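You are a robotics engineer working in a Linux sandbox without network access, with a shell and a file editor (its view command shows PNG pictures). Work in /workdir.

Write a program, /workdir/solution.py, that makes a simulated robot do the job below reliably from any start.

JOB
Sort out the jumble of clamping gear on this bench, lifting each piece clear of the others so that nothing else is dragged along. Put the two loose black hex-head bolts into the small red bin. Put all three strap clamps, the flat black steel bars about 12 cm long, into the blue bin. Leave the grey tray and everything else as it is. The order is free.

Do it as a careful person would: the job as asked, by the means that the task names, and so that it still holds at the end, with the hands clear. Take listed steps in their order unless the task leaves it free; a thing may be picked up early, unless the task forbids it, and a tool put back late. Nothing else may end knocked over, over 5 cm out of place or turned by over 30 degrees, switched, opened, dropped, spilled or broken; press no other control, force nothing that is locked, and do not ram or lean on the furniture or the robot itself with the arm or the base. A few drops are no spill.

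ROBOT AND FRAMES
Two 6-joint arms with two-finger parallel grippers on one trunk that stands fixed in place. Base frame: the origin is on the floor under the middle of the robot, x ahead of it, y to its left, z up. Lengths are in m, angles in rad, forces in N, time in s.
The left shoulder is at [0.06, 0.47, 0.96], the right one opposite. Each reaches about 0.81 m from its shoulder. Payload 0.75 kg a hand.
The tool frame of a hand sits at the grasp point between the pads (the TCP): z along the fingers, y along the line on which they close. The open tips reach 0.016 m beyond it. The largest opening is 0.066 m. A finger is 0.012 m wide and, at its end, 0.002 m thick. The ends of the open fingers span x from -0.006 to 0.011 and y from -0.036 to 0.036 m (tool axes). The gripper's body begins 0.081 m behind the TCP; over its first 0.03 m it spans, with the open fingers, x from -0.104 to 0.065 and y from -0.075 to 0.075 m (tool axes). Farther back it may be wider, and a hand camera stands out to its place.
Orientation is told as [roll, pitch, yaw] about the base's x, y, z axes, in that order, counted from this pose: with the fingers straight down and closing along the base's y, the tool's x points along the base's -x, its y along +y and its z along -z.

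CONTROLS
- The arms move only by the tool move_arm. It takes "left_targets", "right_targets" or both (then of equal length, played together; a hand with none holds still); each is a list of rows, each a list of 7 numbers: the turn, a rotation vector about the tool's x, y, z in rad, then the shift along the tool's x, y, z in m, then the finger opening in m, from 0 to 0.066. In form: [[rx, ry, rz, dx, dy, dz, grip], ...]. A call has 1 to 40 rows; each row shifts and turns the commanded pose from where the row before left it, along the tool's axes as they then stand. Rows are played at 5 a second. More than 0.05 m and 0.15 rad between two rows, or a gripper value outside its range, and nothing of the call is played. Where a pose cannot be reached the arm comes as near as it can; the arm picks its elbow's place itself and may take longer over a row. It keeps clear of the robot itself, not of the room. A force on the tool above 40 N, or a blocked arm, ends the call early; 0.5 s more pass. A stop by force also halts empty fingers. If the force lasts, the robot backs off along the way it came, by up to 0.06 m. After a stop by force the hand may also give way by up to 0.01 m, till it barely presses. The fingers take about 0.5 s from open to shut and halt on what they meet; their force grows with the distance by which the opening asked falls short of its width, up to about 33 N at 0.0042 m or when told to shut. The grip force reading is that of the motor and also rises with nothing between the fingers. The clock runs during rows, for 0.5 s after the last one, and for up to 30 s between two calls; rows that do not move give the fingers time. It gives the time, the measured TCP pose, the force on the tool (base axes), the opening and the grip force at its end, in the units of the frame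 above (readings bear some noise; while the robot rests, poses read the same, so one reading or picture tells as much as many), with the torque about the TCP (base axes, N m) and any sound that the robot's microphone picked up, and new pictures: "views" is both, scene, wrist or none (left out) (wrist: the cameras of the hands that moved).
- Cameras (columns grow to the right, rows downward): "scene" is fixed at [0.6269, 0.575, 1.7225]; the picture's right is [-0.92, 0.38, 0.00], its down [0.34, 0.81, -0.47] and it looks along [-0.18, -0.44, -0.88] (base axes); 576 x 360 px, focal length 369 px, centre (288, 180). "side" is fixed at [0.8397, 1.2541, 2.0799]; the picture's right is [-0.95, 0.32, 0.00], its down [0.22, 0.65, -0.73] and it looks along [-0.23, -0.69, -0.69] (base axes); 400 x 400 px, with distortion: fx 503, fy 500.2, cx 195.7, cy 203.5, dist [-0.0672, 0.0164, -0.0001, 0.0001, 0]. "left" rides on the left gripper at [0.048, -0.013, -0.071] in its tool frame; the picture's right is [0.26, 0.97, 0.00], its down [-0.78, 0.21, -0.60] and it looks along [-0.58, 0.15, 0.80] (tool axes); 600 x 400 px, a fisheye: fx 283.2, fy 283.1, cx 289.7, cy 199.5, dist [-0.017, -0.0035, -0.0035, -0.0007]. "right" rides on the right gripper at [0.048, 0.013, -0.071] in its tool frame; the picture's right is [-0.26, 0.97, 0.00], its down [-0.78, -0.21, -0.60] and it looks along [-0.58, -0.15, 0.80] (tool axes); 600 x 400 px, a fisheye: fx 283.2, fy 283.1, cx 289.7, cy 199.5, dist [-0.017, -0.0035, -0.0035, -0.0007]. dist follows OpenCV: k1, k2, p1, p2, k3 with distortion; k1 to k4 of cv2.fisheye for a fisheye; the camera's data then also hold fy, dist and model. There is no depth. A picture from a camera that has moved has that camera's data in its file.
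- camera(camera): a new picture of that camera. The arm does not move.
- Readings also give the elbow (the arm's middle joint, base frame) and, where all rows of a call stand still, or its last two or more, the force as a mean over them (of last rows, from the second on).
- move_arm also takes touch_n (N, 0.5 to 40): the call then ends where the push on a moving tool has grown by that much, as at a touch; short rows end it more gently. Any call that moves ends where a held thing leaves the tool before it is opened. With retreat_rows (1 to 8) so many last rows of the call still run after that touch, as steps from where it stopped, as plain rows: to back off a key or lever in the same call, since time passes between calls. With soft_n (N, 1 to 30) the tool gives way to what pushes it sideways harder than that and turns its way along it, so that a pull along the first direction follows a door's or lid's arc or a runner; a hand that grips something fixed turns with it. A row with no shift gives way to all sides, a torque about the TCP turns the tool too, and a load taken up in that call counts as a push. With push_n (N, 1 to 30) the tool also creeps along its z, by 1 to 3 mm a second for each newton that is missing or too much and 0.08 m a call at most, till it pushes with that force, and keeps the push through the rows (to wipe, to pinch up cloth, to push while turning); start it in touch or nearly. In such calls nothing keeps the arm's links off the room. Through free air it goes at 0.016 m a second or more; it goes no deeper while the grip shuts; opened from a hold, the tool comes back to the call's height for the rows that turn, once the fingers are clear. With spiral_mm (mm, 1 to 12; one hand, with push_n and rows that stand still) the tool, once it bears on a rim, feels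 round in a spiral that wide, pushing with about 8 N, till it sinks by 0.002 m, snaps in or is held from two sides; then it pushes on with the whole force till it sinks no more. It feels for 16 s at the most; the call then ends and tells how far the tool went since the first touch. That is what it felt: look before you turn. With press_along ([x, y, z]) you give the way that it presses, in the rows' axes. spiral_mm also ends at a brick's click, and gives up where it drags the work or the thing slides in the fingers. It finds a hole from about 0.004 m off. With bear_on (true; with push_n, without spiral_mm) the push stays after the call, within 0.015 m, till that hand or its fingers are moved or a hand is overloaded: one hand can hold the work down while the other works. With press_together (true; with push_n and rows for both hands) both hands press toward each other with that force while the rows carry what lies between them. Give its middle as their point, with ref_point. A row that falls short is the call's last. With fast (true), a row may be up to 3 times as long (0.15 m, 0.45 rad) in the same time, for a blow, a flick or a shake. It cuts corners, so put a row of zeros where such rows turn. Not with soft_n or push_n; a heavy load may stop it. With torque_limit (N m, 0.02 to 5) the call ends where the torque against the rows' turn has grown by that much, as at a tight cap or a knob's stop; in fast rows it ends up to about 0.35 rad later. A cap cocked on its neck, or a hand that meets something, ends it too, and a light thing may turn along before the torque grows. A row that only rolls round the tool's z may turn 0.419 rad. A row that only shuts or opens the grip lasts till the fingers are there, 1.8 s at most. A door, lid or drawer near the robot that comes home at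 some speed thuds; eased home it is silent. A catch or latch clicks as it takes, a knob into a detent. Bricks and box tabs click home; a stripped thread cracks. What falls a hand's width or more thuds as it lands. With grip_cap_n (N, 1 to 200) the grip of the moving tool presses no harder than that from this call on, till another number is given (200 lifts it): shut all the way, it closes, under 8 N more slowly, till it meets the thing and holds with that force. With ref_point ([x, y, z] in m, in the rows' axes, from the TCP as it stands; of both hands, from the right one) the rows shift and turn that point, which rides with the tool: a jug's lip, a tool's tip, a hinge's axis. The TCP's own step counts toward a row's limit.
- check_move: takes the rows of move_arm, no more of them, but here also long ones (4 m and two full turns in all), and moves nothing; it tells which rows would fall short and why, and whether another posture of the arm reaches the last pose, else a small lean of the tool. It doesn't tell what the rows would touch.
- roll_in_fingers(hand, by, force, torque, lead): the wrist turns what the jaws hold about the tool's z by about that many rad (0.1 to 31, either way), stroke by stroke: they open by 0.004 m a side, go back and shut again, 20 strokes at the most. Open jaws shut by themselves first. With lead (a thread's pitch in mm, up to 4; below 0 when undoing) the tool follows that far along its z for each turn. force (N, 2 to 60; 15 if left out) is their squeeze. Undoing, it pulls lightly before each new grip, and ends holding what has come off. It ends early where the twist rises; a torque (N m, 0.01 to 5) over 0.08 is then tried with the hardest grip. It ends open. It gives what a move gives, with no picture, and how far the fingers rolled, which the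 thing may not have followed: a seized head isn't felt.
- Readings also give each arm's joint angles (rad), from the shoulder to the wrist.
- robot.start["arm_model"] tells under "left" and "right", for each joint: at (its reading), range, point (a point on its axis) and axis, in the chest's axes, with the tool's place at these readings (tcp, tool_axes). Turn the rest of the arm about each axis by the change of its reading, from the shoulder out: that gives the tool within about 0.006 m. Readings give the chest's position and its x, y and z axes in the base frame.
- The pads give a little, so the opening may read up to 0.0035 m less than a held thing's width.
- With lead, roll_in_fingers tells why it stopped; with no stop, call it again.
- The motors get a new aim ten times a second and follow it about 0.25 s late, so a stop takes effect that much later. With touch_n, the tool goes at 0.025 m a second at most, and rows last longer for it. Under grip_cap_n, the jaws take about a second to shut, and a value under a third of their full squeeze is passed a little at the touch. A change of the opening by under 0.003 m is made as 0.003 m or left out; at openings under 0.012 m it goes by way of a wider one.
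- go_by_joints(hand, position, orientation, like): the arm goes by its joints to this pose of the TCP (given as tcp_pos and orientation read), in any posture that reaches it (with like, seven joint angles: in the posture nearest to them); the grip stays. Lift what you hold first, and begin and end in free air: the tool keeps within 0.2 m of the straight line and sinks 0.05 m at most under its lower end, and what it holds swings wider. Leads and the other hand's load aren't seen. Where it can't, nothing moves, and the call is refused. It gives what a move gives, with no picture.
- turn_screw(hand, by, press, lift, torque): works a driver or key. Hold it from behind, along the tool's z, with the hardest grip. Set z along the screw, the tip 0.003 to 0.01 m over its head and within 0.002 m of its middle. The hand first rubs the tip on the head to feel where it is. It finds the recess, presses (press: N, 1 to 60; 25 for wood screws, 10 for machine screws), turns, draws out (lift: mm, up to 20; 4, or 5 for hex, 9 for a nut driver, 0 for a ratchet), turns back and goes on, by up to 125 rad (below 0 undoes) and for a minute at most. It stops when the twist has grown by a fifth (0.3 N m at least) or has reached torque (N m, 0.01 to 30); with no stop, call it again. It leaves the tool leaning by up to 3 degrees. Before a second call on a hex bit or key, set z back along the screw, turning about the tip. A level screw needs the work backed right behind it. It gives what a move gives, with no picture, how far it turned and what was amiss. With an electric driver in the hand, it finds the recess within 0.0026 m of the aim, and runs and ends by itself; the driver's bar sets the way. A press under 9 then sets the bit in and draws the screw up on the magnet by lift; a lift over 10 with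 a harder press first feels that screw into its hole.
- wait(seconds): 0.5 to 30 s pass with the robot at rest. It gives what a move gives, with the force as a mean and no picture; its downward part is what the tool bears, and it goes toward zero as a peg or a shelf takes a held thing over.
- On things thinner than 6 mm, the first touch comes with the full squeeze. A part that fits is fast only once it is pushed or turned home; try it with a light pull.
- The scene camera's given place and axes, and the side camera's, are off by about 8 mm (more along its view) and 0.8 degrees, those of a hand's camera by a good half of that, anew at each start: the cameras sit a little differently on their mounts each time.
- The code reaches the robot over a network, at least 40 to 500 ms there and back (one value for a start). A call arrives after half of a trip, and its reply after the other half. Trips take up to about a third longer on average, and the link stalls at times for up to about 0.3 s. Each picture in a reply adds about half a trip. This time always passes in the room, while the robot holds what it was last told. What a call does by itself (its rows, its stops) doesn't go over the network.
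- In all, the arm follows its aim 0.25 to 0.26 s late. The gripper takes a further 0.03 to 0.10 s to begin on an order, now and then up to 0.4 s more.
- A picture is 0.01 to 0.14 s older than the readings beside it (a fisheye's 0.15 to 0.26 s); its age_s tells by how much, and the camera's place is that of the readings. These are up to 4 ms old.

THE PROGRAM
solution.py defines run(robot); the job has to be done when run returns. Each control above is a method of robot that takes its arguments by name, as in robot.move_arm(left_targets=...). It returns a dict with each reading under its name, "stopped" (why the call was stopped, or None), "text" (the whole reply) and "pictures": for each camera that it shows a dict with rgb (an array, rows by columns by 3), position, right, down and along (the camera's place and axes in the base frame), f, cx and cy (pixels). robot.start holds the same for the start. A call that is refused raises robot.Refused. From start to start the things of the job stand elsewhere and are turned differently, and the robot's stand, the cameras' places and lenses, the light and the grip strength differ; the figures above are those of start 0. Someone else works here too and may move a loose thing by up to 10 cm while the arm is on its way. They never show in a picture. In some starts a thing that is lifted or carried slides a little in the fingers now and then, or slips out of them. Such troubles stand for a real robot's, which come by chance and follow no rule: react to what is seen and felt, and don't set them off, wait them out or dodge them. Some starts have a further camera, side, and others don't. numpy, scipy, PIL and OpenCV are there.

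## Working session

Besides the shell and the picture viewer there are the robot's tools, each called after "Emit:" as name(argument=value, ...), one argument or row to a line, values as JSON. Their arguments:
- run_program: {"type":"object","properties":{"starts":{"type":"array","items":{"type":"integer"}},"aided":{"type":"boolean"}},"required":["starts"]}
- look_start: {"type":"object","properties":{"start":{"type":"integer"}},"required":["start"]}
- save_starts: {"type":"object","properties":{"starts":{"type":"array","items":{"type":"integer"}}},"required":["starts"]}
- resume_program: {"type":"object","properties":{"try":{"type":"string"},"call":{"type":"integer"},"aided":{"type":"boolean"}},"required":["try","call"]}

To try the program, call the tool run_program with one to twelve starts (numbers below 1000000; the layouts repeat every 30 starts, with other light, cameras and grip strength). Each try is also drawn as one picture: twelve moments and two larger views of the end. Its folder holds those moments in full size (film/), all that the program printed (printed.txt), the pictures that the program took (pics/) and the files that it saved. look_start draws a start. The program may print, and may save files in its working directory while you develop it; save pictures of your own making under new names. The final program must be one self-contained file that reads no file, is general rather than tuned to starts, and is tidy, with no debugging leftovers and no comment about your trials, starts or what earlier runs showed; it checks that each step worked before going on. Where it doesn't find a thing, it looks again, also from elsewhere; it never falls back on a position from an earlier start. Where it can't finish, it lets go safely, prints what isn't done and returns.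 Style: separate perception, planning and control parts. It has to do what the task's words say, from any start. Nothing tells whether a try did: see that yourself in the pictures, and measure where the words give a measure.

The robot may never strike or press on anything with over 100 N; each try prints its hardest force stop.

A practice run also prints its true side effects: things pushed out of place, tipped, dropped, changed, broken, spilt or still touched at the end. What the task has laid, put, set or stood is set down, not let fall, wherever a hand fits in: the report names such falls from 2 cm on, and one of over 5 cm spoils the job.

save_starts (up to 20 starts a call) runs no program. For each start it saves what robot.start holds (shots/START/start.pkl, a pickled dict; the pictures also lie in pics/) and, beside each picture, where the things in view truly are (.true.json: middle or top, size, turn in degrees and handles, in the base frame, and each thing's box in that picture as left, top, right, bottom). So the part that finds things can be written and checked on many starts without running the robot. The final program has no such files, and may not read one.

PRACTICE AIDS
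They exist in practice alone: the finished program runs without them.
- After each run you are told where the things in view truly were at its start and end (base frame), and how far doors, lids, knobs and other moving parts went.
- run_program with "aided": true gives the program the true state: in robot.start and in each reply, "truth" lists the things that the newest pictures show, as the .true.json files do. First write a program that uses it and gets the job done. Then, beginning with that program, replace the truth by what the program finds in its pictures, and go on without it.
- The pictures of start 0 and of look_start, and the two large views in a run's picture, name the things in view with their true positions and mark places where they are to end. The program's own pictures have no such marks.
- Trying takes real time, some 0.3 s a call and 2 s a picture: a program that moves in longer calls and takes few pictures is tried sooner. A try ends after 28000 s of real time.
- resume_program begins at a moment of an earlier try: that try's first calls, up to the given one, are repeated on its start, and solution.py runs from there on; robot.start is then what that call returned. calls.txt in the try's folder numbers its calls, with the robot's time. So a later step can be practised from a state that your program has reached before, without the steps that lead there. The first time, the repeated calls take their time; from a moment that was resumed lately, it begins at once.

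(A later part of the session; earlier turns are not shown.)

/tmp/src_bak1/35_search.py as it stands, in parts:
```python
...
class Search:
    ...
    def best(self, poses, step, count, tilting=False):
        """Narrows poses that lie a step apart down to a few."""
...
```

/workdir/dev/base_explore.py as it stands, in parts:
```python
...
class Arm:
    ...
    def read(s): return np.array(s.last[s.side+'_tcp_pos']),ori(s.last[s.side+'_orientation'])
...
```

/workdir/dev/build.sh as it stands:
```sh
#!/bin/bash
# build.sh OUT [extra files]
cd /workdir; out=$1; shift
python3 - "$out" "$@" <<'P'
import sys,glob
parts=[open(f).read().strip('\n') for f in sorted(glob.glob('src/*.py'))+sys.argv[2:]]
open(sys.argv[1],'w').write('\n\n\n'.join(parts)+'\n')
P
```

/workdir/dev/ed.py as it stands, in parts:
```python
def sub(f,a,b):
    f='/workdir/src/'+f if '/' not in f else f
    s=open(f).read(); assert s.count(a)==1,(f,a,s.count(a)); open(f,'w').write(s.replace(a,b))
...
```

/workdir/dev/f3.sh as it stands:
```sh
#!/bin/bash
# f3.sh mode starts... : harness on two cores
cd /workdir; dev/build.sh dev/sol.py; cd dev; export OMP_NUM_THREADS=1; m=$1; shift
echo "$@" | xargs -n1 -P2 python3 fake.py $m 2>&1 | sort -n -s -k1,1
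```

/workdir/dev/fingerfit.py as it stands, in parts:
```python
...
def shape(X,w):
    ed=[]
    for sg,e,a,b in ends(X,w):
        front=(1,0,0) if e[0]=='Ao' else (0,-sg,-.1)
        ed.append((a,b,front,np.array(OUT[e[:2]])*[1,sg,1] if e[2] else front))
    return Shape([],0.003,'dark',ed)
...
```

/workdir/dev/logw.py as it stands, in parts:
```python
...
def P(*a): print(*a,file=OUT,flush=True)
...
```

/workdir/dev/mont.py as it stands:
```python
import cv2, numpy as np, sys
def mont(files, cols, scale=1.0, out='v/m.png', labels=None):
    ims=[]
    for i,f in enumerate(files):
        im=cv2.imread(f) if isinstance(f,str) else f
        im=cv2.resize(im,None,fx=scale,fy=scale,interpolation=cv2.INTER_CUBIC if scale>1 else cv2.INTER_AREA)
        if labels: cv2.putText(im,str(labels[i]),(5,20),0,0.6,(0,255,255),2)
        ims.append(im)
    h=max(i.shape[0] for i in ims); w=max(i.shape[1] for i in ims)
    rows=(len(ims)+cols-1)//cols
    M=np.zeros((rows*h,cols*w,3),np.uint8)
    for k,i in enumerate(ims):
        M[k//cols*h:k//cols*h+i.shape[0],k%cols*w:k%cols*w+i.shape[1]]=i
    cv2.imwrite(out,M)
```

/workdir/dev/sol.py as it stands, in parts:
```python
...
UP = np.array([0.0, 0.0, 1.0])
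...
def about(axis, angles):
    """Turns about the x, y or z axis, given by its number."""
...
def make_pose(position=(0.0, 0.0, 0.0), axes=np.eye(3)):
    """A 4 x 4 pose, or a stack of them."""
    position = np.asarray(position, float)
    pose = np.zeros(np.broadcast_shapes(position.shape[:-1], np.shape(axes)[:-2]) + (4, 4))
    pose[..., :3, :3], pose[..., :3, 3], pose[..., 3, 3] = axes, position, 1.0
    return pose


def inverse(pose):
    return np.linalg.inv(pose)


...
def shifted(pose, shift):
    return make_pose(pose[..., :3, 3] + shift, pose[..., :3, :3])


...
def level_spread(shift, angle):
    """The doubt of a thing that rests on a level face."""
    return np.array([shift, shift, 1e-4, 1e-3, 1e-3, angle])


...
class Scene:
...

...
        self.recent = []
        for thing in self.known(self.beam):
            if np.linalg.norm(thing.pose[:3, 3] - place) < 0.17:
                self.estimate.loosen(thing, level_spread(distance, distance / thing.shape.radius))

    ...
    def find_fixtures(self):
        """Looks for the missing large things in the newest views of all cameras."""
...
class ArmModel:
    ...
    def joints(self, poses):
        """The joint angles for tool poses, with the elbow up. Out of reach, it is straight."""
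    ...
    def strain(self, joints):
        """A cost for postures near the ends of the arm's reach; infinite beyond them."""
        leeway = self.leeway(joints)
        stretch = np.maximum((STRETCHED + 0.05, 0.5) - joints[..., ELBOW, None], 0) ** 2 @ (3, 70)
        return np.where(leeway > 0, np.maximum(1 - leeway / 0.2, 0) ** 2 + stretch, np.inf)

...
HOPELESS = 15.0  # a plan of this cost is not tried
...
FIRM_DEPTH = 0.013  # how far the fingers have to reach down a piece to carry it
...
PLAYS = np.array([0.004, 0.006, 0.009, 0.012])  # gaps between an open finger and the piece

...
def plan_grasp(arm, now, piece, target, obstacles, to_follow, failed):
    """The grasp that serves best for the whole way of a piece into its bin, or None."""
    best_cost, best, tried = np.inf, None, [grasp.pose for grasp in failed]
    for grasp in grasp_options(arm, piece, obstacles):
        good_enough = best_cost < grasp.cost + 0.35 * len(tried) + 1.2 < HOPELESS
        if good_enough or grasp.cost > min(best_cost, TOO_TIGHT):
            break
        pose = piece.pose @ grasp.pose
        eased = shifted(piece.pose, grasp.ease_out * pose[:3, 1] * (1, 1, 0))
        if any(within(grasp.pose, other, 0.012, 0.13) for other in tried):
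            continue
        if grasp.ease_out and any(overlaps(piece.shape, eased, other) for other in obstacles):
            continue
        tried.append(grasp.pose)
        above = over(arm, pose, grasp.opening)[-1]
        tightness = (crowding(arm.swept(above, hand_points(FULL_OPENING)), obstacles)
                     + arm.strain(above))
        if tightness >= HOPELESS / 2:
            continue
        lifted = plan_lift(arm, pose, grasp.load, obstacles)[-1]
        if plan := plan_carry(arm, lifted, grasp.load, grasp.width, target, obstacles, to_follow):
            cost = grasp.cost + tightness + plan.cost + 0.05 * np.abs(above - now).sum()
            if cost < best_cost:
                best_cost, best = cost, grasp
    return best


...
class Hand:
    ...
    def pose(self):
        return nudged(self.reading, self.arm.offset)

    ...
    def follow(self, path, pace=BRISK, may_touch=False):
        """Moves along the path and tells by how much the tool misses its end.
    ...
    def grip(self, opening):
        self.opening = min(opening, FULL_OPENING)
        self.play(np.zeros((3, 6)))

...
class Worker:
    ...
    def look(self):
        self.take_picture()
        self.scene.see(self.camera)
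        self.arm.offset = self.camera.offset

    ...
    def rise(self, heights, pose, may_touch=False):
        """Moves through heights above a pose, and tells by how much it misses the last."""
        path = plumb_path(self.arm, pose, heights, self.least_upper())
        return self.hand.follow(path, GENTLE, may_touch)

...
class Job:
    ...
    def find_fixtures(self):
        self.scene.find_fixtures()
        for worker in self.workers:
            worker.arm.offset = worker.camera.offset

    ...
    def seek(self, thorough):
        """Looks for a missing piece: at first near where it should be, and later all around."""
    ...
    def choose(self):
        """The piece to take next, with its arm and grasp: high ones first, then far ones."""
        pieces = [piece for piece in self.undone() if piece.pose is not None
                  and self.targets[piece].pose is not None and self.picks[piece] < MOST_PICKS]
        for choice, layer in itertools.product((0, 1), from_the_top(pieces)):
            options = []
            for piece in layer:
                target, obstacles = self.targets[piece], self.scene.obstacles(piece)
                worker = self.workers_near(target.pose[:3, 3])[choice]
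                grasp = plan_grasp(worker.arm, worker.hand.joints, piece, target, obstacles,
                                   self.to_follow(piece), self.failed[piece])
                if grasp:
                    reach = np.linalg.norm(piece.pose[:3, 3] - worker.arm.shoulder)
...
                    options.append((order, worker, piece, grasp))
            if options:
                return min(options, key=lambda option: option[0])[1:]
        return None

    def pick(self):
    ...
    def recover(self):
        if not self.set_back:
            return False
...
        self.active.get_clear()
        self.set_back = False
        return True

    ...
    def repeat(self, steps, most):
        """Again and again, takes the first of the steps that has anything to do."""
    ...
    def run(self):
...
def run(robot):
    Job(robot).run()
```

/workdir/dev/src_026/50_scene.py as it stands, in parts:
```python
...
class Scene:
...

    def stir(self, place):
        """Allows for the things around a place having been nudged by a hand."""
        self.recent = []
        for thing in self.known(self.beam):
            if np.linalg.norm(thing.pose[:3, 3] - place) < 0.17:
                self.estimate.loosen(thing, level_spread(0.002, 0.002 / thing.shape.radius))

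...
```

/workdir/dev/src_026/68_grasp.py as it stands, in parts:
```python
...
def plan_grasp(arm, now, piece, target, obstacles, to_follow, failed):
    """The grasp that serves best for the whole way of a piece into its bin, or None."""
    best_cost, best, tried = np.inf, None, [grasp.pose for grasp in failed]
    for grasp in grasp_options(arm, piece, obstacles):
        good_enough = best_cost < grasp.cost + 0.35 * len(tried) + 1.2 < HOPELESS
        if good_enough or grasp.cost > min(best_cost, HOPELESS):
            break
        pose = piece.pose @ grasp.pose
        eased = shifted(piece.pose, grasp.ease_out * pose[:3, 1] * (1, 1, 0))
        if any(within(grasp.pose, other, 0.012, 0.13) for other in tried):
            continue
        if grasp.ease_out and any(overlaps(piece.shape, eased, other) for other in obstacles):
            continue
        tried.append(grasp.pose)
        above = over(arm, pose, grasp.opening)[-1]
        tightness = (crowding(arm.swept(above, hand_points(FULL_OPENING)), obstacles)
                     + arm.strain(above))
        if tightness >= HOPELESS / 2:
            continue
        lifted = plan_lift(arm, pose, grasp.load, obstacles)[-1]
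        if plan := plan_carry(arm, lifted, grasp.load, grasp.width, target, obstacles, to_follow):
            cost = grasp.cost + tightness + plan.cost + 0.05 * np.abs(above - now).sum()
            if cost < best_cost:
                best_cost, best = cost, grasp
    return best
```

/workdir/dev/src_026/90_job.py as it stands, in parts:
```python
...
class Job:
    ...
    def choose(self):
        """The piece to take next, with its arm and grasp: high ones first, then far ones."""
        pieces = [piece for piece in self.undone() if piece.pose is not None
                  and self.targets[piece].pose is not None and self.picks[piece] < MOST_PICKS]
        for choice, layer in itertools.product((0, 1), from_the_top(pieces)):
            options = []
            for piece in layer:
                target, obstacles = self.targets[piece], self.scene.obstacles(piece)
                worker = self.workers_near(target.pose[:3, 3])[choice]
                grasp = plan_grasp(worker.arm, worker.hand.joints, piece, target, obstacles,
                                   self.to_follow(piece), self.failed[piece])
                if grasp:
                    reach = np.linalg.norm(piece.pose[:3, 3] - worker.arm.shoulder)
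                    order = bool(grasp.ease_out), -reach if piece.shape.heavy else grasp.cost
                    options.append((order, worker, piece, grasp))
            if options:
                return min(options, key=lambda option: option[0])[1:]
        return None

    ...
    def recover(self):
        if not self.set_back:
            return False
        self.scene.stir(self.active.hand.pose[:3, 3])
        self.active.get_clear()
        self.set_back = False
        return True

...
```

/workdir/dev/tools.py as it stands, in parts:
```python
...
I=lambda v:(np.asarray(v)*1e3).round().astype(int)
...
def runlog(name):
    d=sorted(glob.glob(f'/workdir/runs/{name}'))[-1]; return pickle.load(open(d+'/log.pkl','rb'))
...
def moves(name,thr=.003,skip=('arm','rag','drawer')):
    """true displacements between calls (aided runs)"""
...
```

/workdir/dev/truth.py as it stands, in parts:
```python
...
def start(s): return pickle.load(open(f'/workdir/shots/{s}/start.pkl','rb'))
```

```bash
cd /workdir && export OMP_NUM_THREADS=1 && PYTHONPATH=dev python3 - <<'E'
from ed import *
sub('68_grasp.py','''PLAYS = np.array(''','''TIGHT, TOO_TIGHT = 9.0, 20.0  # costs from which a grasp is put off, or not tried at all
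PLAYS = np.array(''')
sub('68_grasp.py','grasp.cost > min(best_cost, HOPELESS)','grasp.cost > min(best_cost, TOO_TIGHT)')
sub('90_job.py','''                    order = bool(grasp.ease_out), -reach if piece.shape.heavy else grasp.cost
''','''                    order = (max(grasp.cost, TIGHT), bool(grasp.ease_out),
                             -reach if piece.shape.heavy else grasp.cost)
''')
sub('50_scene.py','''    def stir(self, place):
        """Allows for the things around a place having been nudged by a hand."""''','''    def stir(self, place, distance=0.002):
        """Allows for the things around a place having been nudged about that far by a hand."""''')
sub('50_scene.py','level_spread(0.002, 0.002 / thing.shape.radius)','level_spread(distance, distance / thing.shape.radius)')
sub('90_job.py','self.scene.stir(self.active.hand.pose[:3, 3])','self.scene.stir(self.active.hand.pose[:3, 3], 0.005)')
E
cat src/40_estimate.py; awk 'length>100' src/*.py; dev/build.sh dev/sol.py; cd dev; echo 0 8 18 23 | xargs -n1 -P2 python3 w4.py
```

```text
# --------------------------------------------------------------------------------------
# Perception: one joint estimate of where cameras and things are
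# --------------------------------------------------------------------------------------

def spread_of(shift, angle):
    return np.array([shift] * 3 + [angle] * 3)


def level_spread(shift, angle):
    """The doubt of a thing that rests on a level face."""
    return np.array([shift, shift, 1e-4, 1e-3, 1e-3, angle])


class Thing:
    """Something with a pose. While that is lost, last_seen and contents tell what was known."""

    def __init__(self, name, shape=None, pose=None):
        self.name, self.shape, self.pose = name, shape, pose
        self.last_seen, self.contents = None, {}


class Estimate:
    """A Kalman filter over the poses of things and cameras, fed with edges."""

    def __init__(self, things):
        self.slots = {thing: slice(6 * i, 6 * i + 6) for i, thing in enumerate(things)}
        self.covariance = np.zeros((6 * len(things),) * 2)

    def place(self, thing, pose, spread):
        """Sets a thing's pose anew and forgets what was known of it."""
        self.covariance[self.slots[thing]] = self.covariance[:, self.slots[thing]] = 0
        thing.pose = pose
        self.loosen(thing, spread)

    def loosen(self, thing, spread):
        self.covariance[self.slots[thing], self.slots[thing]] += np.diag(np.square(spread))

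    def doubt(self, thing):
        return self.covariance[self.slots[thing], self.slots[thing]]

    def saved(self):
        return self.covariance.copy(), {thing: thing.pose for thing in self.slots}

    def restore(self, saved):
        self.covariance = saved[0].copy()
        for thing, pose in saved[1].items():
            thing.pose = pose

    def aim(self, camera, outlines):
        """Searches a camera's doubt for the pose that explains most edges."""
        view = camera.view
        points = np.vstack([o.points for o in outlines])
        tangents = np.vstack([o.tangents for o in outlines])
        random = np.random.default_rng(0)
        chosen = random.permutation(len(points))[:160]
        root = np.linalg.cholesky(self.doubt(camera))
        draws = np.vstack([np.zeros(6), 1.2 * random.normal(size=(2500, 6))])
        for tolerance, scatter in ((5.0, 0.45), (3.5, 0.22), (2.5, 0.1), (2.0, 0.0)):
            poses = nudged(camera.pose, draws @ root.T)
            to_camera = inverse(poses @ camera.mount)
            turned = tangents[chosen] @ to_camera[:, :3, :3].swapaxes(1, 2)
            gaps, shown = view.edge_gaps(*view.lines(carry(to_camera, points[chosen]), turned))
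            scores = np.where(shown, bell(gaps, tolerance), 0.3).mean(1)
            order = np.argsort(0.002 * (draws ** 2).sum(1) - scores)[:25]
            parents = draws[order]
            children = parents.repeat(30, 0) + scatter * random.normal(size=(750, 6))
            draws = np.vstack([parents, children])
        return poses[order[0]]

    def absorb(self, camera, first_guess, things, blockers):
        """Fits the camera and the things together to one picture."""
        before = {thing: thing.pose for thing in self.slots if thing.pose is not None}
        view, size = camera.view, len(self.covariance)
        change = np.zeros(size)
        change[self.slots[camera]] = twist_between(camera.pose, first_guess)
        camera.pose = first_guess
        for reach in (4, 3, 2, 1.5, 1.5) if view.fisheye else (2.5, 1.5, 1.2, 1.2):
            view.pose = camera.pose @ camera.mount
            firmness, pull = np.zeros((size, size)), np.zeros(size)
            for thing in things:
                outline = outline_of(view, thing, blockers).match(reach)
                rows = np.zeros((len(outline.points), size))
                rows[:, self.slots[thing]] = outline.equations(thing.pose[:3, 3])
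                rows[:, self.slots[camera]] = -outline.equations(camera.pose[:3, 3])
                weighted = rows.T * outline.weights / 3
                firmness += weighted @ rows
                pull += weighted @ (outline.offsets / outline.scale)
            covariance = np.linalg.solve(np.eye(size) + self.covariance @ firmness, self.covariance)
            change = covariance @ (pull + firmness @ change)
            for thing, pose in before.items():
                thing.pose = nudged(pose, change[self.slots[thing]])
        self.covariance = (covariance + covariance.T) / 2
        view.pose = camera.pose @ camera.mount


def outline_of(view, thing, blockers):
    return Outline(view, thing.shape, thing.pose, [b for b in blockers if b is not thing])


def find_mount(view, nominal, opening):
    """Where a hand's camera truly sits on the tool, from where it shows the fingers."""
    fingers = finger_shape(opening)
    view.pose = nominal
    outline = Outline(view, fingers, np.eye(4))
    steps = np.linspace(-0.016, 0.016, 19)
    shifts, to_camera = box(steps, steps, steps), inverse(nominal)
    points = carry(to_camera, outline.points[::3] + shifts[:, None])
    gaps, shown = view.edge_gaps(*view.lines(points, outline.tangents[::3] @ to_camera[:3, :3].T))
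    scores = (bell(gaps, 3.5) * shown).mean(1) - 200 * (shifts ** 2).sum(1)
    fits = [fit_pose([view], fingers, make_pose(shifts[i]), spread_of(0.004, 0.006))
            for i in np.argsort(-scores)[:5]]
    pose = max(fits, key=lambda fit: Outline(view, fingers, fit).match(1.5).hits().sum())
    return inverse(pose) @ nominal
0 [455 -10] r 11/3 | r 6/0 | r 8/1 | r 5/0 | r 19/7 | r 12/3 | r 6/0 | r 9/2 | (1, -1):NONE | r 7/0 | r 9/2 | r 10/2
8 [505 -60] r 5/0 | r 13/5 | r 13/5 | r 10/3 | r 9/2 | r 7/1 | r 7/1 | r 12/4 | r 18/10 | r 7/-1 | r 8/1 | r 12/4
18 [505 -60] r 6/0 | r 14/4 | r 8/1 | r 11/3 | r 14/5 | r 7/1 | r 10/3 | r 5/0 | r 20/11 | r 12/6 | r 5/0 | r 10/3
23 [455 -60] r 10/3 | r 6/0 | r 4/0 | r 10/3 | r 7/1 | r 10/2 | r 13/7 | r 4/-1 | r 11/3 | r 9/3 | r 11/3 | r 9/2
```

```bash
cd /workdir && time dev/f3.sh j $(seq 0 29) | cut -c1-200
```

```text
Still running in the background as job /tmp/bash_jobs.1000/39eba9864ae0 (pid 11768).
```

```bash
cd /workdir && cat > dev/exp10.py <<'E'
def main(job):
    sc=job.scene; job.targets=dict.fromkeys(sc.bolts,sc.red_bin)
    job.find_fixtures(); job.repeat([job.recover,job.unfold,job.survey,lambda:job.seek(False)],20)
    rng=np.random.default_rng(int(job.robot.start['left_tcp_pos'][0]*1e4)); tray=sc.tray
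    yaw0=np.arctan2(tray.pose[1,0],tray.pose[0,0])%np.pi-np.pi/2; F=make_pose(tray.pose[:3,3],about(2,yaw0))
    spots=[((.074,-.07),np.pi/2),((-.074,-.07),np.pi/2),((0.0,-.109),0)]
    for n,k in enumerate(rng.permutation(3)[:2]):
        b=sorted(sc.bolts,key=lambda t:t.pose is None)[0] if n else sc.bolts[0]
        job.targets={b:sc.red_bin}
        try:
            job.pick(); w=job.active; h=w.hand; (x,y),a=spots[k]; best=None
            for flip in (0,np.pi):
                lie=F@make_pose((x,y,.046),about(2,a+flip)); pose=lie@h.load.lie@inverse(h.load.pose); q=w.arm.joints(pose)
                c=w.arm.strain(q)+.3*np.abs(q-h.joints).sum()
                if best is None or c<best[0]: best=c,pose
            P('DROP',k,best[0])
            if np.isfinite(best[0]):
                h.follow([w.arm.joints(shifted(best[1],.03*UP))]); w.rise([0.0],best[1]); w.look(); w.rise([0.0],best[1])
            h.load=None; h.grip(.032); w.way_out=[]; w.rise([.05],h.pose); b.last_seen=tray.pose
        except Setback as e:
            P('EXP',e); job.set_back=True; job.recover()
    job.targets=dict.fromkeys(sc.bolts,sc.red_bin); job.picks.clear(); job.searches.clear(); P('JOB')
    job.find_fixtures=lambda:None; job.run()
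E
```

```text
(no output)
```

```bash
cat /tmp/bash_jobs.1000/39eba9864ae0/stdout
```

```text
0 chuck 50 beam 25,21 q3 0.55 bin -1 pc 7 lean 0.88 tilt 0.13  1>4 0>3 4 0>4 2>3 2>3  36s
1 chuck 50 beam 19,23 q3 0.54 bin -1 pc 7 lean 0.42 tilt 0.13  0>4 0>3 4 0>4 2>2 2>2  57s
2 chuck 50 beam 14,22 q3 0.57 bin -2 pc 3 lean 0.45 tilt 0.13  0>7 0>6 4 0>6 2>3 2>3  91s
3 chuck 50 beam 18,17 q3 0.56 bin 0 pc 8 lean 0.42 tilt 0.13  0>4 0>3 4 0>4 2>4 2>4  64s
4 chuck 50 beam 21,18 q3 0.50 bin -2 pc 4 lean 0.54 tilt 0.26  1>5 0>4 4 0>6 2>3 2>3  53s
5 chuck 25 beam 8,20 q3 1.01 bin -2 pc 6 lean 1.12 tilt 0.26  0>14 0>12 4 1>11 2>3 2>3  154s
6 chuck 50 beam 23,19 q3 0.55 bin -1 pc 6 lean 0.46 tilt 0.11  1>4 0>3 4 0>4 2>3 2>3  54s
7 chuck 50 beam 15,16 q3 0.61 bin 1 pc 4 lean 0.73 tilt 0.12  0>3 0>2 4 0>4 2>3 2>4  57s
8 chuck 50 beam 21,19 q3 0.40 bin -3 pc 3 lean 0.76 tilt 0.13  5>11 1>6 5 2>4 2>3 2>4  23s
9 chuck -19 beam 23,21 q3 0.55 bin 0 pc 4 lean 0.52 tilt 0.13  0>3 0>3 4 0>3 2>2 2>3  22s
10 chuck 50 beam 14,18 q3 0.56 bin 0 pc 5 lean 0.33 tilt 0.13  0>4 0>3 3 0>3 2>3 2>4  32s
11 chuck 50 beam 25,23 q3 0.55 bin 0 pc 7 lean 0.33 tilt 0.16  0>4 0>3 3 0>2 2>4 2>3  26s
12 chuck 50 beam 26,23 q3 0.66 bin 0 pc 5 lean 0.41 tilt 0.25  0>4 0>4 3 0>3 2>5 2>2  31s
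13 chuck 50 beam 16,20 q3 0.68 bin 0 pc 5 lean 0.55 tilt 0.00  0>4 0>3 4 0>4 2>3 2>3  72s
14 chuck 50 beam 26,20 q3 0.74 bin 1 pc 6 lean 0.41 tilt 0.00  0>3 0>3 3 0>2 2>3 2>3  37s
15 chuck 50 beam 17,21 q3 0.68 bin 0 pc 5 lean 0.49 tilt 0.13  0>4 0>4 4 0>6 2>4 2>3  73s
16 chuck 50 beam 24,21 q3 0.55 bin 0 pc 5 lean 0.41 tilt 0.26  0>4 0>3 4 1>3 2>3 2>3  27s
17 chuck 50 beam 12,16 q3 0.57 bin 0 pc 0 lean 0.41 tilt 0.26  1>8 1>8 4 0>11 2>3 2>4  105s
18 chuck 50 beam 19,16 q3 0.48 bin 0 pc 6 lean 0.66 tilt 0.13  3>6 1>5 5 1>5 2>3 2>3  25s
19 chuck 50 beam 17,21 q3 0.55 bin 1 pc 7 lean 0.41 tilt 0.13  1>8 0>8 4 0>4 2>3 2>3  73s
20 chuck 50 beam 28,16 q3 0.56 bin 0 pc 6 lean 0.26 tilt 0.13  1>4 0>3 4 0>2 2>3 2>4  38s
21 chuck 50 beam 26,21 q3 0.55 bin 1 pc 4 lean 0.41 tilt 0.23  0>4 0>2 3 0>3 2>3 2>3  22s
22 chuck 50 beam 18,22 q3 0.55 bin 1 pc 8 lean 0.69 tilt 0.13  0>4 0>3 3 0>4 2>3 2>3  70s
23 chuck 50 beam 15,20 q3 0.54 bin -1 pc 6 lean 0.67 tilt 0.16  1>6 0>6 4 1>3 2>3 2>4  52s
24 chuck 50 beam 20,22 q3 0.55 bin 0 pc 4 lean 0.46 tilt 0.13  0>4 0>3 3 0>3 2>3 2>3  25s
25 chuck 50 beam 16,18 q3 0.55 bin 0 pc 2 lean 0.66 tilt 0.06  2>5 1>4 4 1>3 2>3 2>4  36s
26 chuck 50 beam 22,21 q3 0.63 bin 0 pc 7 lean 0.33 tilt 0.13  0>4 0>3 3 0>2 2>4 2>3  27s
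27 chuck 50 beam 18,17 q3 0.56 bin -2 pc 6 lean 0.41 tilt 0.10  0>6 0>3 4 0>3 2>3 2>4  41s
28 chuck 50 beam 16,17 q3 0.55 bin 0 pc 1 lean 0.51 tilt 0.13  0>5 0>5 4 0>6 2>4 2>3  88s
29 chuck 50 beam 11,17 q3 0.50 bin -1 pc 0 lean 1.09 tilt 0.13  1>9 1>8 4 0>7 2>2 2>4  104s
```

```bash
cd /workdir && dev/build.sh solution.py dev/logw.py dev/exp10.py && python3 -c "import ast;ast.parse(open('solution.py').read())"
```

```text
(no output)
```

Emit:
run_program(
  starts=[27,11,20,14],
  aided=true,
)

```text
start 27: the program ran to its end; ended at 261 s after 85 calls; force stops 1, the hardest at 40 N; side effects: none; picture: runs/027_start27/film.png
truly, at the start (base frame, m): long hex bolt middle [0.375, -0.085, 0.791], turned -120.0 degrees; reject bin middle [0.439, -0.386, 0.806], turned 93.0 degrees; long hex bolt middle [0.438, -0.08, 0.791], turned -70.0 degrees; strap clamp middle [0.424, 0.097, 0.799], turned 180.0 degrees; parts bin middle [0.451, 0.233, 0.812], turned 81.0 degrees; strap clamp middle [0.375, 0.024, 0.799], turned -90.0 degrees; strap clamp middle [0.438, 0.024, 0.799], turned -90.0 degrees; first bench front tapping arm lower bar middle [0.293, 0.0, 1.335], turned to -0.0 degrees (shut 9.0, open -56.0); first bench front tapping arm elbow middle [0.509, -0.105, 1.24], turned to -0.0 degrees (shut -64.0, open 236.0); first bench front tapping arm gas spring rod middle [0.454, -0.016, 1.283], turned to -0.0 degrees (shut -80.0, open 80.0); report tray middle [0.405, -0.01, 0.793], turned -90.0 degrees; first bench front tapping arm housing middle [0.657, 0.145, 1.095], turned to 0.0 degrees (shut -110.0, open 110.0); empty tap holder middle [0.395, 0.39, 0.813], turned 180.0 degrees; first bench front tapping arm gas spring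 middle [0.363, 0.029, 1.385], slid to -0.0 (shut -0.12, open 0.12); first bench front tapping arm upper bar middle [0.297, -0.001, 1.431], turned to -0.0 degrees (shut -61.0, open 14.0); shop rag middle [0.617, -0.001, 0.787], its own corners [[0.665, 0.032, 0.777], [0.585, -0.011, 0.777], [0.52, -0.04, 0.777], [0.692, -0.05, 0.777]], 49% lying open
truly, at the end (base frame, m): long hex bolt middle [0.466, -0.383, 0.792], turned -78.0 degrees; reject bin middle [0.44, -0.387, 0.806], turned 96.0 degrees; long hex bolt middle [0.42, -0.395, 0.792], turned -84.0 degrees; strap clamp middle [0.424, 0.097, 0.799], turned 180.0 degrees; parts bin middle [0.451, 0.233, 0.812], turned 81.0 degrees; strap clamp middle [0.375, 0.024, 0.799], turned -90.0 degrees; strap clamp middle [0.438, 0.024, 0.799], turned -90.0 degrees; empty tap holder middle [0.395, 0.39, 0.813], turned 180.0 degrees; setting block middle [0.625, -0.34, 0.802], turned -132.0 degrees; shop rag middle [0.617, -0.209, 0.789], its own corners [[0.656, -0.14, 0.787], [0.57, -0.192, 0.777], [0.645, -0.28, 0.777], [0.561, -0.197, 0.777]], 40% lying open; first bench rear tapping arm housing middle [0.62, -0.57, 1.095], turned to 0.0 degrees (shut -110.0, open 110.0); first bench right drawer middle [0.45, -0.216, 0.602], slid to 0.0 (shut 0.0, open 0.38); adjustable wrench middle [0.737, -0.177, 0.784], turned -140.0 degrees; report tray middle [0.405, -0.01, 0.793], turned -90.0 degrees; first bench front tapping arm housing middle [0.669, 0.138, 1.095], turned to 2.9 degrees (shut -110.0, open 110.0); first bench rear tapping arm power switch middle [0.718, -0.449, 1.19], turned to 0.0 degrees (shut 0.0, open 90.0)
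truly, parts that move: first bench front tapping arm lower bar turns from 9 (shut) to -56 (open) degrees: -0 at the start, -0 to -0 on the way, -0 at the end; first bench front tapping arm elbow turns from -64 (shut) to 236 (open) degrees: -0 at the start, -0.6 to -0 on the way, -0.6 at the end; first bench front tapping arm gas spring rod turns from -80 (shut) to 80 (open) degrees: -0 at the start, -0 to -0 on the way, -0 at the end; first bench front tapping arm housing turns from -110 (shut) to 110 (open) degrees: 0 at the start, 0 to 2.9 on the way, 2.9 at the end; first bench front tapping arm gas spring slides from -120 (shut) to 120 (open) mm: -0 at the start, -0 to -0 on the way, -0 at the end; first bench front tapping arm upper bar turns from -61 (shut) to 14 (open) degrees: -0 at the start, -0 to -0 on the way, -0 at the end; first bench rear tapping arm housing turns from -110 (shut) to 110 (open) degrees: 0 at the start, 0 to 0 on the way, 0 at the end; first bench right drawer slides from 0 (shut) to 380 (open) mm: 0 at the start, 0 to 0 on the way, 0 at the end
Setback: there is no way into the red bin

start 11: the program ran to its end; ended at 226 s after 74 calls; force stops 0; side effects: tap1 holder was pushed out of place; picture: runs/027_start11/film.png
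truly, at the start (base frame, m): long hex bolt middle [0.375, -0.085, 0.791], turned -120.0 degrees; reject bin middle [0.391, -0.307, 0.806], turned 173.0 degrees; long hex bolt middle [0.438, -0.08, 0.791], turned -70.0 degrees; strap clamp middle [0.424, 0.097, 0.799], turned 180.0 degrees; parts bin middle [0.55, 0.361, 0.812], turned 165.0 degrees; strap clamp middle [0.375, 0.024, 0.799], turned -90.0 degrees; strap clamp middle [0.438, 0.024, 0.799], turned -90.0 degrees; first bench front tapping arm lower bar middle [0.293, 0.0, 1.335], turned to -0.0 degrees (shut 9.0, open -56.0); first bench front tapping arm gas spring rod middle [0.454, -0.016, 1.283], turned to -0.0 degrees (shut -80.0, open 80.0); first bench front tapping arm elbow middle [0.509, -0.105, 1.24], turned to -0.0 degrees (shut -64.0, open 236.0); first bench front tapping arm gas spring middle [0.363, 0.029, 1.385], slid to -0.0 (shut -0.12, open 0.12); report tray middle [0.405, -0.01, 0.793], turned -90.0 degrees; first bench front tapping arm upper bar middle [0.297, -0.001, 1.431], turned to -0.0 degrees (shut -61.0, open 14.0); first bench front tapping arm housing middle [0.657, 0.145, 1.095], turned to 0.0 degrees (shut -110.0, open 110.0); empty tap holder middle [-0.01, 0.149, 1.273], turned 180.0 degrees; empty tap holder middle [0.395, 0.39, 0.813], turned 180.0 degrees
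truly, at the end (base frame, m): long hex bolt middle [0.393, -0.326, 0.792], turned -178.0 degrees; reject bin middle [0.394, -0.306, 0.806], turned 175.0 degrees; long hex bolt middle [0.396, -0.278, 0.792], turned 176.0 degrees; strap clamp middle [0.424, 0.097, 0.799], turned -180.0 degrees; parts bin middle [0.55, 0.361, 0.812], turned 165.0 degrees; strap clamp middle [0.376, 0.024, 0.799], turned -90.0 degrees; strap clamp middle [0.439, 0.024, 0.799], turned -90.0 degrees; empty tap holder middle [0.395, 0.39, 0.813], turned 180.0 degrees; setting block middle [0.625, -0.34, 0.802], turned -132.0 degrees; first bench rear tapping arm housing middle [0.62, -0.57, 1.095], turned to 0.0 degrees (shut -110.0, open 110.0); shop rag middle [0.617, -0.209, 0.789], its own corners [[0.656, -0.14, 0.787], [0.57, -0.193, 0.777], [0.645, -0.281, 0.777], [0.561, -0.198, 0.777]], 40% lying open; first bench rear tapping arm power switch middle [0.717, -0.45, 1.19], turned to 0.0 degrees (shut 0.0, open 90.0); adjustable wrench middle [0.737, -0.177, 0.784], turned -140.0 degrees; first bench front tapping arm housing middle [0.676, 0.135, 1.095], turned to 4.4 degrees (shut -110.0, open 110.0); first bench right drawer middle [0.45, -0.216, 0.602], slid to 0.0 (shut 0.0, open 0.38); first bench left drawer middle [0.45, 0.216, 0.602], slid to 0.0 (shut 0.0, open 0.38)
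truly, parts that move: first bench front tapping arm lower bar turns from 9 (shut) to -56 (open) degrees: -0 at the start, -0 to -0 on the way, -0 at the end; first bench front tapping arm gas spring rod turns from -80 (shut) to 80 (open) degrees: -0 at the start, -0 to -0 on the way, -0 at the end; first bench front tapping arm elbow turns from -64 (shut) to 236 (open) degrees: -0 at the start, -0 to -0 on the way, -0 at the end; first bench front tapping arm gas spring slides from -120 (shut) to 120 (open) mm: -0 at the start, -0 to -0 on the way, -0 at the end; first bench front tapping arm upper bar turns from -61 (shut) to 14 (open) degrees: -0 at the start, -0 to -0 on the way, -0 at the end; first bench front tapping arm housing turns from -110 (shut) to 110 (open) degrees: 0 at the start, 0 to 4.4 on the way, 4.4 at the end; first bench rear tapping arm housing turns from -110 (shut) to 110 (open) degrees: 0 at the start, 0 to 0 on the way, 0 at the end; first bench rear tapping arm power switch turns from 0 (shut) to 90 (open) degrees: 0 at the start, 0 to 0 on the way, 0 at the end
Setback: the hand's way is not free

start 20: the program ran to its end; ended at 262 s after 75 calls; force stops 1, the hardest at 40 N; side effects: tap1 holder was pushed out of place; long hex bolt was let fall 2 cm into its place; picture: runs/027_start20/film.png
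truly, at the start (base frame, m): long hex bolt middle [0.425, -0.085, 0.791], turned -120.0 degrees; reject bin middle [0.417, -0.258, 0.806], turned 19.0 degrees; long hex bolt middle [0.488, -0.08, 0.791], turned -70.0 degrees; strap clamp middle [0.474, 0.097, 0.799], turned 180.0 degrees; parts bin middle [0.588, 0.293, 0.812], turned -3.0 degrees; strap clamp middle [0.425, 0.024, 0.799], turned -90.0 degrees; strap clamp middle [0.488, 0.024, 0.799], turned -90.0 degrees; report tray middle [0.455, -0.01, 0.793], turned -90.0 degrees; first bench front tapping arm elbow middle [0.559, -0.105, 1.24], turned to -0.0 degrees (shut -64.0, open 236.0); first bench front tapping arm gas spring rod middle [0.504, -0.016, 1.283], turned to -0.0 degrees (shut -80.0, open 80.0); first bench front tapping arm lower bar middle [0.343, 0.0, 1.335], turned to -0.0 degrees (shut 9.0, open -56.0); empty tap holder middle [0.445, 0.39, 0.813], turned 180.0 degrees; empty tap holder middle [0.04, 0.149, 1.273], turned -180.0 degrees; first bench front tapping arm chuck middle [0.04, 0.149, 1.31], turned to -0.0 degrees (shut 0.0, open 360.0); first bench front tapping arm gas spring middle [0.413, 0.029, 1.385], slid to -0.0 (shut -0.12, open 0.12); first bench front tapping arm housing middle [0.707, 0.145, 1.095], turned to 0.0 degrees (shut -110.0, open 110.0)
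truly, at the end (base frame, m): long hex bolt middle [0.521, -0.094, 0.791], turned -89.0 degrees; reject bin middle [0.414, -0.251, 0.806], turned 16.0 degrees; long hex bolt middle [0.404, -0.229, 0.79], turned 4.0 degrees; strap clamp middle [0.474, 0.097, 0.799], turned 180.0 degrees; parts bin middle [0.588, 0.293, 0.812], turned -3.0 degrees; strap clamp middle [0.425, 0.024, 0.799], turned -90.0 degrees; strap clamp middle [0.488, 0.024, 0.799], turned -90.0 degrees; empty tap holder middle [0.445, 0.39, 0.813], turned 180.0 degrees; setting block middle [0.675, -0.34, 0.802], turned -132.0 degrees; first bench rear tapping arm housing middle [0.67, -0.57, 1.095], turned to 0.0 degrees (shut -110.0, open 110.0); shop rag middle [0.667, -0.209, 0.789], its own corners [[0.706, -0.14, 0.787], [0.62, -0.192, 0.777], [0.695, -0.28, 0.777], [0.611, -0.197, 0.777]], 40% lying open; first bench right drawer middle [0.5, -0.216, 0.602], slid to 0.0 (shut 0.0, open 0.38); first bench left drawer middle [0.5, 0.216, 0.602], slid to 0.0 (shut 0.0, open 0.38); first bench rear tapping arm power switch middle [0.768, -0.449, 1.19], turned to 0.0 degrees (shut 0.0, open 90.0); first bench front tapping arm housing middle [0.726, 0.135, 1.095], turned to 4.4 degrees (shut -110.0, open 110.0); adjustable wrench middle [0.787, -0.177, 0.784], turned -140.0 degrees
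truly, parts that move: first bench front tapping arm elbow turns from -64 (shut) to 236 (open) degrees: -0 at the start, -0 to -0 on the way, -0 at the end; first bench front tapping arm gas spring rod turns from -80 (shut) to 80 (open) degrees: -0 at the start, -0 to -0 on the way, -0 at the end; first bench front tapping arm lower bar turns from 9 (shut) to -56 (open) degrees: -0 at the start, -0 to -0 on the way, -0 at the end; first bench front tapping arm chuck turns from 0 (shut) to 360 (open) degrees: -0 at the start, -0 to -0 on the way, 0 at the end; first bench front tapping arm gas spring slides from -120 (shut) to 120 (open) mm: -0 at the start, -0 to -0 on the way, -0 at the end; first bench front tapping arm housing turns from -110 (shut) to 110 (open) degrees: 0 at the start, 0 to 4.4 on the way, 4.4 at the end; first bench rear tapping arm housing turns from -110 (shut) to 110 (open) degrees: 0 at the start, 0 to 0 on the way, 0 at the end; first bench left drawer slides from 0 (shut) to 380 (open) mm: 0 at the start, 0 to 0 on the way, 0 at the end
Setback: out of reach
Setback: the hand's way is not free
Not done: a bolt is not seen in the red bin.

start 14: the program ran to its end; ended at 282 s after 73 calls; force stops 0; side effects: tap1 holder was pushed out of place; long hex bolt was let fall 4 cm into its place; picture: runs/027_start14/film.png
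truly, at the start (base frame, m): long hex bolt middle [0.375, -0.035, 0.791], turned -120.0 degrees; reject bin middle [0.356, -0.281, 0.806], turned -71.0 degrees; long hex bolt middle [0.438, -0.03, 0.791], turned -70.0 degrees; strap clamp middle [0.424, 0.147, 0.799], turned 180.0 degrees; parts bin middle [0.566, 0.305, 0.812], turned 98.0 degrees; strap clamp middle [0.375, 0.074, 0.799], turned -90.0 degrees; strap clamp middle [0.438, 0.074, 0.799], turned -90.0 degrees; first bench front tapping arm elbow middle [0.509, -0.055, 1.24], turned to -0.0 degrees (shut -64.0, open 236.0); report tray middle [0.405, 0.04, 0.793], turned -90.0 degrees; first bench front tapping arm housing middle [0.657, 0.195, 1.095], turned to 0.0 degrees (shut -110.0, open 110.0); first bench front tapping arm gas spring rod middle [0.454, 0.034, 1.283], turned to -0.0 degrees (shut -80.0, open 80.0); first bench front tapping arm lower bar middle [0.293, 0.05, 1.335], turned to -0.0 degrees (shut 9.0, open -56.0); empty tap holder middle [0.395, 0.44, 0.813], turned 180.0 degrees; first bench front tapping arm gas spring middle [0.363, 0.079, 1.385], slid to -0.0 (shut -0.12, open 0.12); shop rag middle [0.617, -0.159, 0.789], its own corners [[0.656, -0.09, 0.787], [0.57, -0.142, 0.777], [0.645, -0.23, 0.777], [0.561, -0.147, 0.777]], 40% lying open; shop rag middle [0.617, 0.049, 0.787], its own corners [[0.665, 0.082, 0.777], [0.585, 0.039, 0.777], [0.52, 0.01, 0.777], [0.692, 0.0, 0.777]], 49% lying open
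truly, at the end (base frame, m): long hex bolt middle [0.382, -0.272, 0.792], turned -83.0 degrees; reject bin middle [0.358, -0.279, 0.806], turned -72.0 degrees; long hex bolt middle [0.477, -0.02, 0.79], turned 93.0 degrees; strap clamp middle [0.424, 0.147, 0.799], turned -179.0 degrees; parts bin middle [0.566, 0.305, 0.812], turned 98.0 degrees; strap clamp middle [0.377, 0.074, 0.799], turned -89.0 degrees; strap clamp middle [0.44, 0.074, 0.799], turned -89.0 degrees; empty tap holder middle [0.395, 0.44, 0.813], turned 180.0 degrees; setting block middle [0.625, -0.29, 0.802], turned -132.0 degrees; first bench rear tapping arm housing middle [0.62, -0.52, 1.095], turned to 0.0 degrees (shut -110.0, open 110.0); shop rag middle [0.617, -0.159, 0.789], its own corners [[0.656, -0.09, 0.787], [0.57, -0.142, 0.777], [0.645, -0.23, 0.777], [0.561, -0.147, 0.777]], 40% lying open; first bench front tapping arm housing middle [0.683, 0.182, 1.095], turned to 6.1 degrees (shut -110.0, open 110.0); first bench rear tapping arm power switch middle [0.718, -0.399, 1.19], turned to 0.0 degrees (shut 0.0, open 90.0); adjustable wrench middle [0.737, -0.127, 0.784], turned -140.0 degrees; first bench front tapping arm power switch middle [0.744, 0.324, 1.19], turned to 0.0 degrees (shut 0.0, open 90.0); report tray middle [0.407, 0.04, 0.793], turned -89.0 degrees
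truly, parts that move: first bench front tapping arm elbow turns from -64 (shut) to 236 (open) degrees: -0 at the start, -0 to -0 on the way, -0 at the end; first bench front tapping arm housing turns from -110 (shut) to 110 (open) degrees: 0 at the start, 0 to 6.1 on the way, 6.1 at the end; first bench front tapping arm gas spring rod turns from -80 (shut) to 80 (open) degrees: -0 at the start, -0 to -0 on the way, -0 at the end; first bench front tapping arm lower bar turns from 9 (shut) to -56 (open) degrees: -0 at the start, -0 to -0 on the way, -0 at the end; first bench front tapping arm gas spring slides from -120 (shut) to 120 (open) mm: -0 at the start, -0 to -0 on the way, -0 at the end; first bench rear tapping arm housing turns from -110 (shut) to 110 (open) degrees: 0 at the start, 0 to 0 on the way, 0 at the end; first bench rear tapping arm power switch turns from 0 (shut) to 90 (open) degrees: 0 at the start, 0 to 0 on the way, 0 at the end; first bench left drawer slides from 0 (shut) to 380 (open) mm: 0 at the start, 0 to 0 on the way, 0 at the end
Setback: out of reach
Setback: the hand's way is not free
Setback: the fingers did not get down beside the bolt
Not done: a bolt is not seen in the red bin.
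```

```bash
cd /workdir/dev && export OMP_NUM_THREADS=1 && cat >> tools.py <<'E'
def beam_moves(name):
    L,C=runlog(name); last={}
    for i,(k,a,r) in enumerate(C):
        for t in r.get('truth',[]):
            if 'housing' in t['name']:
                c=np.array(t['centre']); n=t['name']
                if n in last and np.linalg.norm(c-last[n])>.0015: print(' c%d'%i,n[12:17],'beam',I(c-last[n]))
                last[n]=c
E
for s in 27 11 20 14; do echo == $s; python3 -c "
from tools import *
beam_moves('027_start$s'); moves('027_start$s',.002)"; grep -v '^    [lr] c\|cand\|^FACE\|^LOSE' ../runs/027_start$s/out.txt | sed 's/\] \[.*//' | cut -c1-110 | awk '/look/{printf "%s ",$3; next} {print}' | head -60; done
```

```text
== 27
 c14 front beam [12 -7  0]
 c54 move reject bin [ 3 -1  0]
 c82 move reject bin [-2  0  0]
FIXTURES ['[ 486 -149  776] -119', '[404 -10 776] 90', '[449 232 776] -8', '[ 440 -385  776] -176'] 36s
c3 c5 PLACE b4 [435 -73 790] -70
PLACE b3 [378 -79 790] -120
PLACE s2 [437  22 796] 90
PLACE s1 [374  23 797] 90
PLACE s0 [420  97 797] 1
TAKE b3 [378 -79 790] -120 cost 1.8 [27 14  0] lean [ 0.29 -0.2 ]
c8 c10 DROP 0 0.5661441545419217
  STOP 14 stopped in row 9 (right hand): the force on the tool passed its limit at 40 N (the readings are from
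EXP stopped in row 9 (right hand): the force on the tool passed its limit at 40 N (the readings are from after
      carry 5.6 to [ 461 -377  792] -77
      carry 3.3 to [ 463 -377  791] -106
      carry 2.6 to [ 463 -377  791] -106
      carry 3.2 to [ 418 -379  791] -96
      carry 3.4 to [ 420 -380  791] -106
      carry 7.1 to [ 461 -377  791] -86
      carry 2.9 to [ 463 -377  791] -106
TAKE b4 [435 -73 790] -70 cost 2.5 [27 14  0] lean [ 0.12 -0.39]
c18 c20 DROP 1 0.34726998362059297
c26 JOB
c31 c33 PLACE b4 [368 -77 790] -120
PLACE b3 [328 -82 790] -91
TAKE b4 [367 -77 790] -120 cost 1.9 [27 14  0] lean [ 0.29 -0.2 ]
c36 c38 DELIVER red bin
c42       carry 3.5 to [ 461 -377  791] -86
c44       carry 2.1 to [ 460 -378  791] -77
c46       carry 0.7 to [ 460 -378  791] -77
PLACE b4 [ 465 -377  790] -77
c57 TAKE b3 [329 -80 790] -91 cost 9.2 [23 14  0] lean [0.22 0.39]
c60 c62 DELIVER red bin
c66       carry None
SETBACK there is no way into the red bin
DELIVER red bin
c68       carry 2.7 to [ 419 -382  791] -85
c70       carry 2.1 to [ 419 -382  791] -84
c72       carry 1.0 to [ 419 -382  791] -84
PLACE b3 [ 423 -382  790] -84
PLACE b3 [ 419 -388  790] -83
c84 END 488s real 84s cpu
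== 11
 c14 front beam [ 19 -10   0]
 c47 move reject bin [1 2 0]
 c69 move reject bin [2 0 0]
FIXTURES ['[ 485 -142  776] -120', '[404 -11 776] 89', '[549 357 776] 74', '[ 389 -306  776] 83'] 37s
c3 c5 PLACE b4 [434 -74 790] -71
PLACE b3 [377 -80 790] -120
PLACE s2 [374  22 797] 89
PLACE s1 [437  21 796] 89
PLACE s0 [421  96 796] 0
TAKE b3 [377 -80 790] -120 cost 2.3 [27 14  0] lean [ 0.03 -0.2 ]
c8 c10 DROP 0 1.0571450096179933
c16 TAKE b4 [434 -74 790] -71 cost 2.7 [27 14  0] lean [ 0.32 -0.39]
  STOP 20 out of reach [ 2.01  0.72  1.14 -0.26  1.18  2.36] dq [  274  -110   283  -644  -126 -2895]
SETBACK out of reach
EXP out of reach
JOB
c22 c24 PLACE b3 [478 -78 790] 90
TAKE b4 [435 -74 790] -70 cost 2.4 [27 14  0] lean [ 0.12 -0.39]
c26 c28 DELIVER red bin
c32       carry 4.1 to [ 400 -285  791] 173
c34       carry 3.2 to [ 400 -285  791] 173
c36       carry 0.9 to [ 401 -285  791] 173
c38       carry 1.2 to [ 399 -286  791] 173
PLACE b4 [ 397 -283  790] 174
PLACE b4 [ 400 -278  790] 174
c50 TAKE b3 [477 -79 790] 90 cost 6.2 [23 14  0] lean [0.32 0.39]
SETBACK the hand's way is not free
TAKE b3 [477 -79 790] 90 cost 12.1 [23 14  0] lean [0.5  0.39]
c53 c55 DELIVER red bin
c59       carry 5.1 to [ 399 -326  796] -176 z[-0.24 -0.08  0.97]
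c61       carry 3.0 to [ 398 -327  796] -176 z[-0.24 -0.08  0.97]
c63       carry 1.4 to [ 399 -326  796] -176 z[-0.24 -0.08  0.97]
PLACE b3 [ 401 -322  790] -176
PLACE b3 [ 398 -326  790] -178
c73 END 435s real 68s cpu
== 20
 c27 front beam [ 7 -4  0]
 c28 front beam [11 -6  0]
 c61 move reject bin [0 2 0]
 c63 move reject bin [-3  5  0]
FIXTURES ['[ 543 -135  776] -119', '[456  -5 776] 90', '[588 299 776] 86', '[ 420 -252  776] 108'] 38s
c3 c5 PLACE b4 [430 -73 790] -120
PLACE b3 [488 -68 790] -70
PLACE s2 [489  27 796] 89
PLACE s1 [426  28 796] 90
PLACE s0 [472 103 796] 1
PLACE s0 [473 105 796] 0
TAKE b3 [487 -68 790] -71 cost 2.9 [27 14  0] lean [ 0.22 -0.39]
c8 c10 DROP 2 0.7462581335660198
c16 TAKE b4 [429 -73 790] -120 cost 2.4 [27 14  0] lean [0.18 0.39]
c21 c23 DROP 0 2.997348703672209
c30 JOB
  STOP 36 out of reach [ 1.97  1.17  0.63 -1.04  0.73 -2.96] dq [ -515  -804  1228   -79  -361 -2120]
SETBACK out of reach
c39 c41 PLACE b4 [523 -82 790] -88
PLACE s1 [426  26 797] 90
PLACE b3 [ 465 -111  790] 0
PLACE s0 [472 103 797] 0
TAKE b3 [ 465 -113  790] -1 cost 4.3 [23 14  0] lean [0.22 0.39]
c44 c46 DELIVER red bin
c50       carry 4.9 to [ 406 -236  791] 18
c52       carry 2.5 to [ 406 -233  791] 0
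c54       carry 0.8 to [ 405 -233  791] 0
PLACE b3 [ 404 -229  790] 0
c66 c68 c70 c72 c74 PLACE b3 [ 402 -233  791] 1
TAKE b4 [523 -83 790] -88 cost 5.9 [25 14  0] lean [0.37 0.39]
SETBACK the hand's way is not free
END 499s real 94s cpu
== 14
 c14 front beam [10 -6  0]
 c15 front beam [10 -4  0]
 c20 front beam [ 4 -2  0]
 c21 front beam [ 2 -1  0]
 c62 move reject bin [2 2 0]
FIXTURES ['[490 -89 776] -119', '[406  41 776] 90', '[564 306 776] 8', '[ 359 -278  776] 18'] 37s
c3 c5 PLACE b4 [379 -29 790] -120
PLACE s2 [376  73 797] 90
PLACE b3 [437 -22 790] -70
PLACE s1 [439  73 797] 90
PLACE s0 [422 147 796] 0
TAKE b3 [437 -22 790] -70 cost 3.0 [27 14  0] lean [ 0.22 -0.39]
c8 c10 DROP 0 1.2460597787068088
c17 TAKE b4 [379 -29 790] -120 cost 1.8 [27 14  0] lean [ 0.29 -0.2 ]
c26 c28 DROP 2 1.2263295184260972
c34 JOB
  STOP 38 out of reach [ 1.9   0.94  0.8  -0.08  1.69 -0.07] dq [-515 -649  906  -85 -403 -521]
SETBACK out of reach
c40 c42 PLACE b4 [476 -25 790] 88
PLACE b3 [409 -67 790] 1
TAKE b4 [476 -25 790] 89 cost 5.2 [23 14  0] lean [0.41 0.39]
SETBACK the hand's way is not free
TAKE b3 [409 -69 790] 0 cost 8.1 [23 14  0] lean [0.22 0.39]
c45 c47 DELIVER red bin
c51       carry 4.9 to [ 378 -265  791] -71
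c53       carry 2.6 to [ 379 -265  791] -80
c55       carry 1.0 to [ 379 -265  791] -80
PLACE b3 [ 381 -264  790] -80
c65 TAKE b4 [476 -25 790] 88 cost 17.3 [23 14  0] lean [0.62 0.2 ]
c68 c70 SETBACK the fingers did not get down beside the bolt
END 503s real 74s cpu
```

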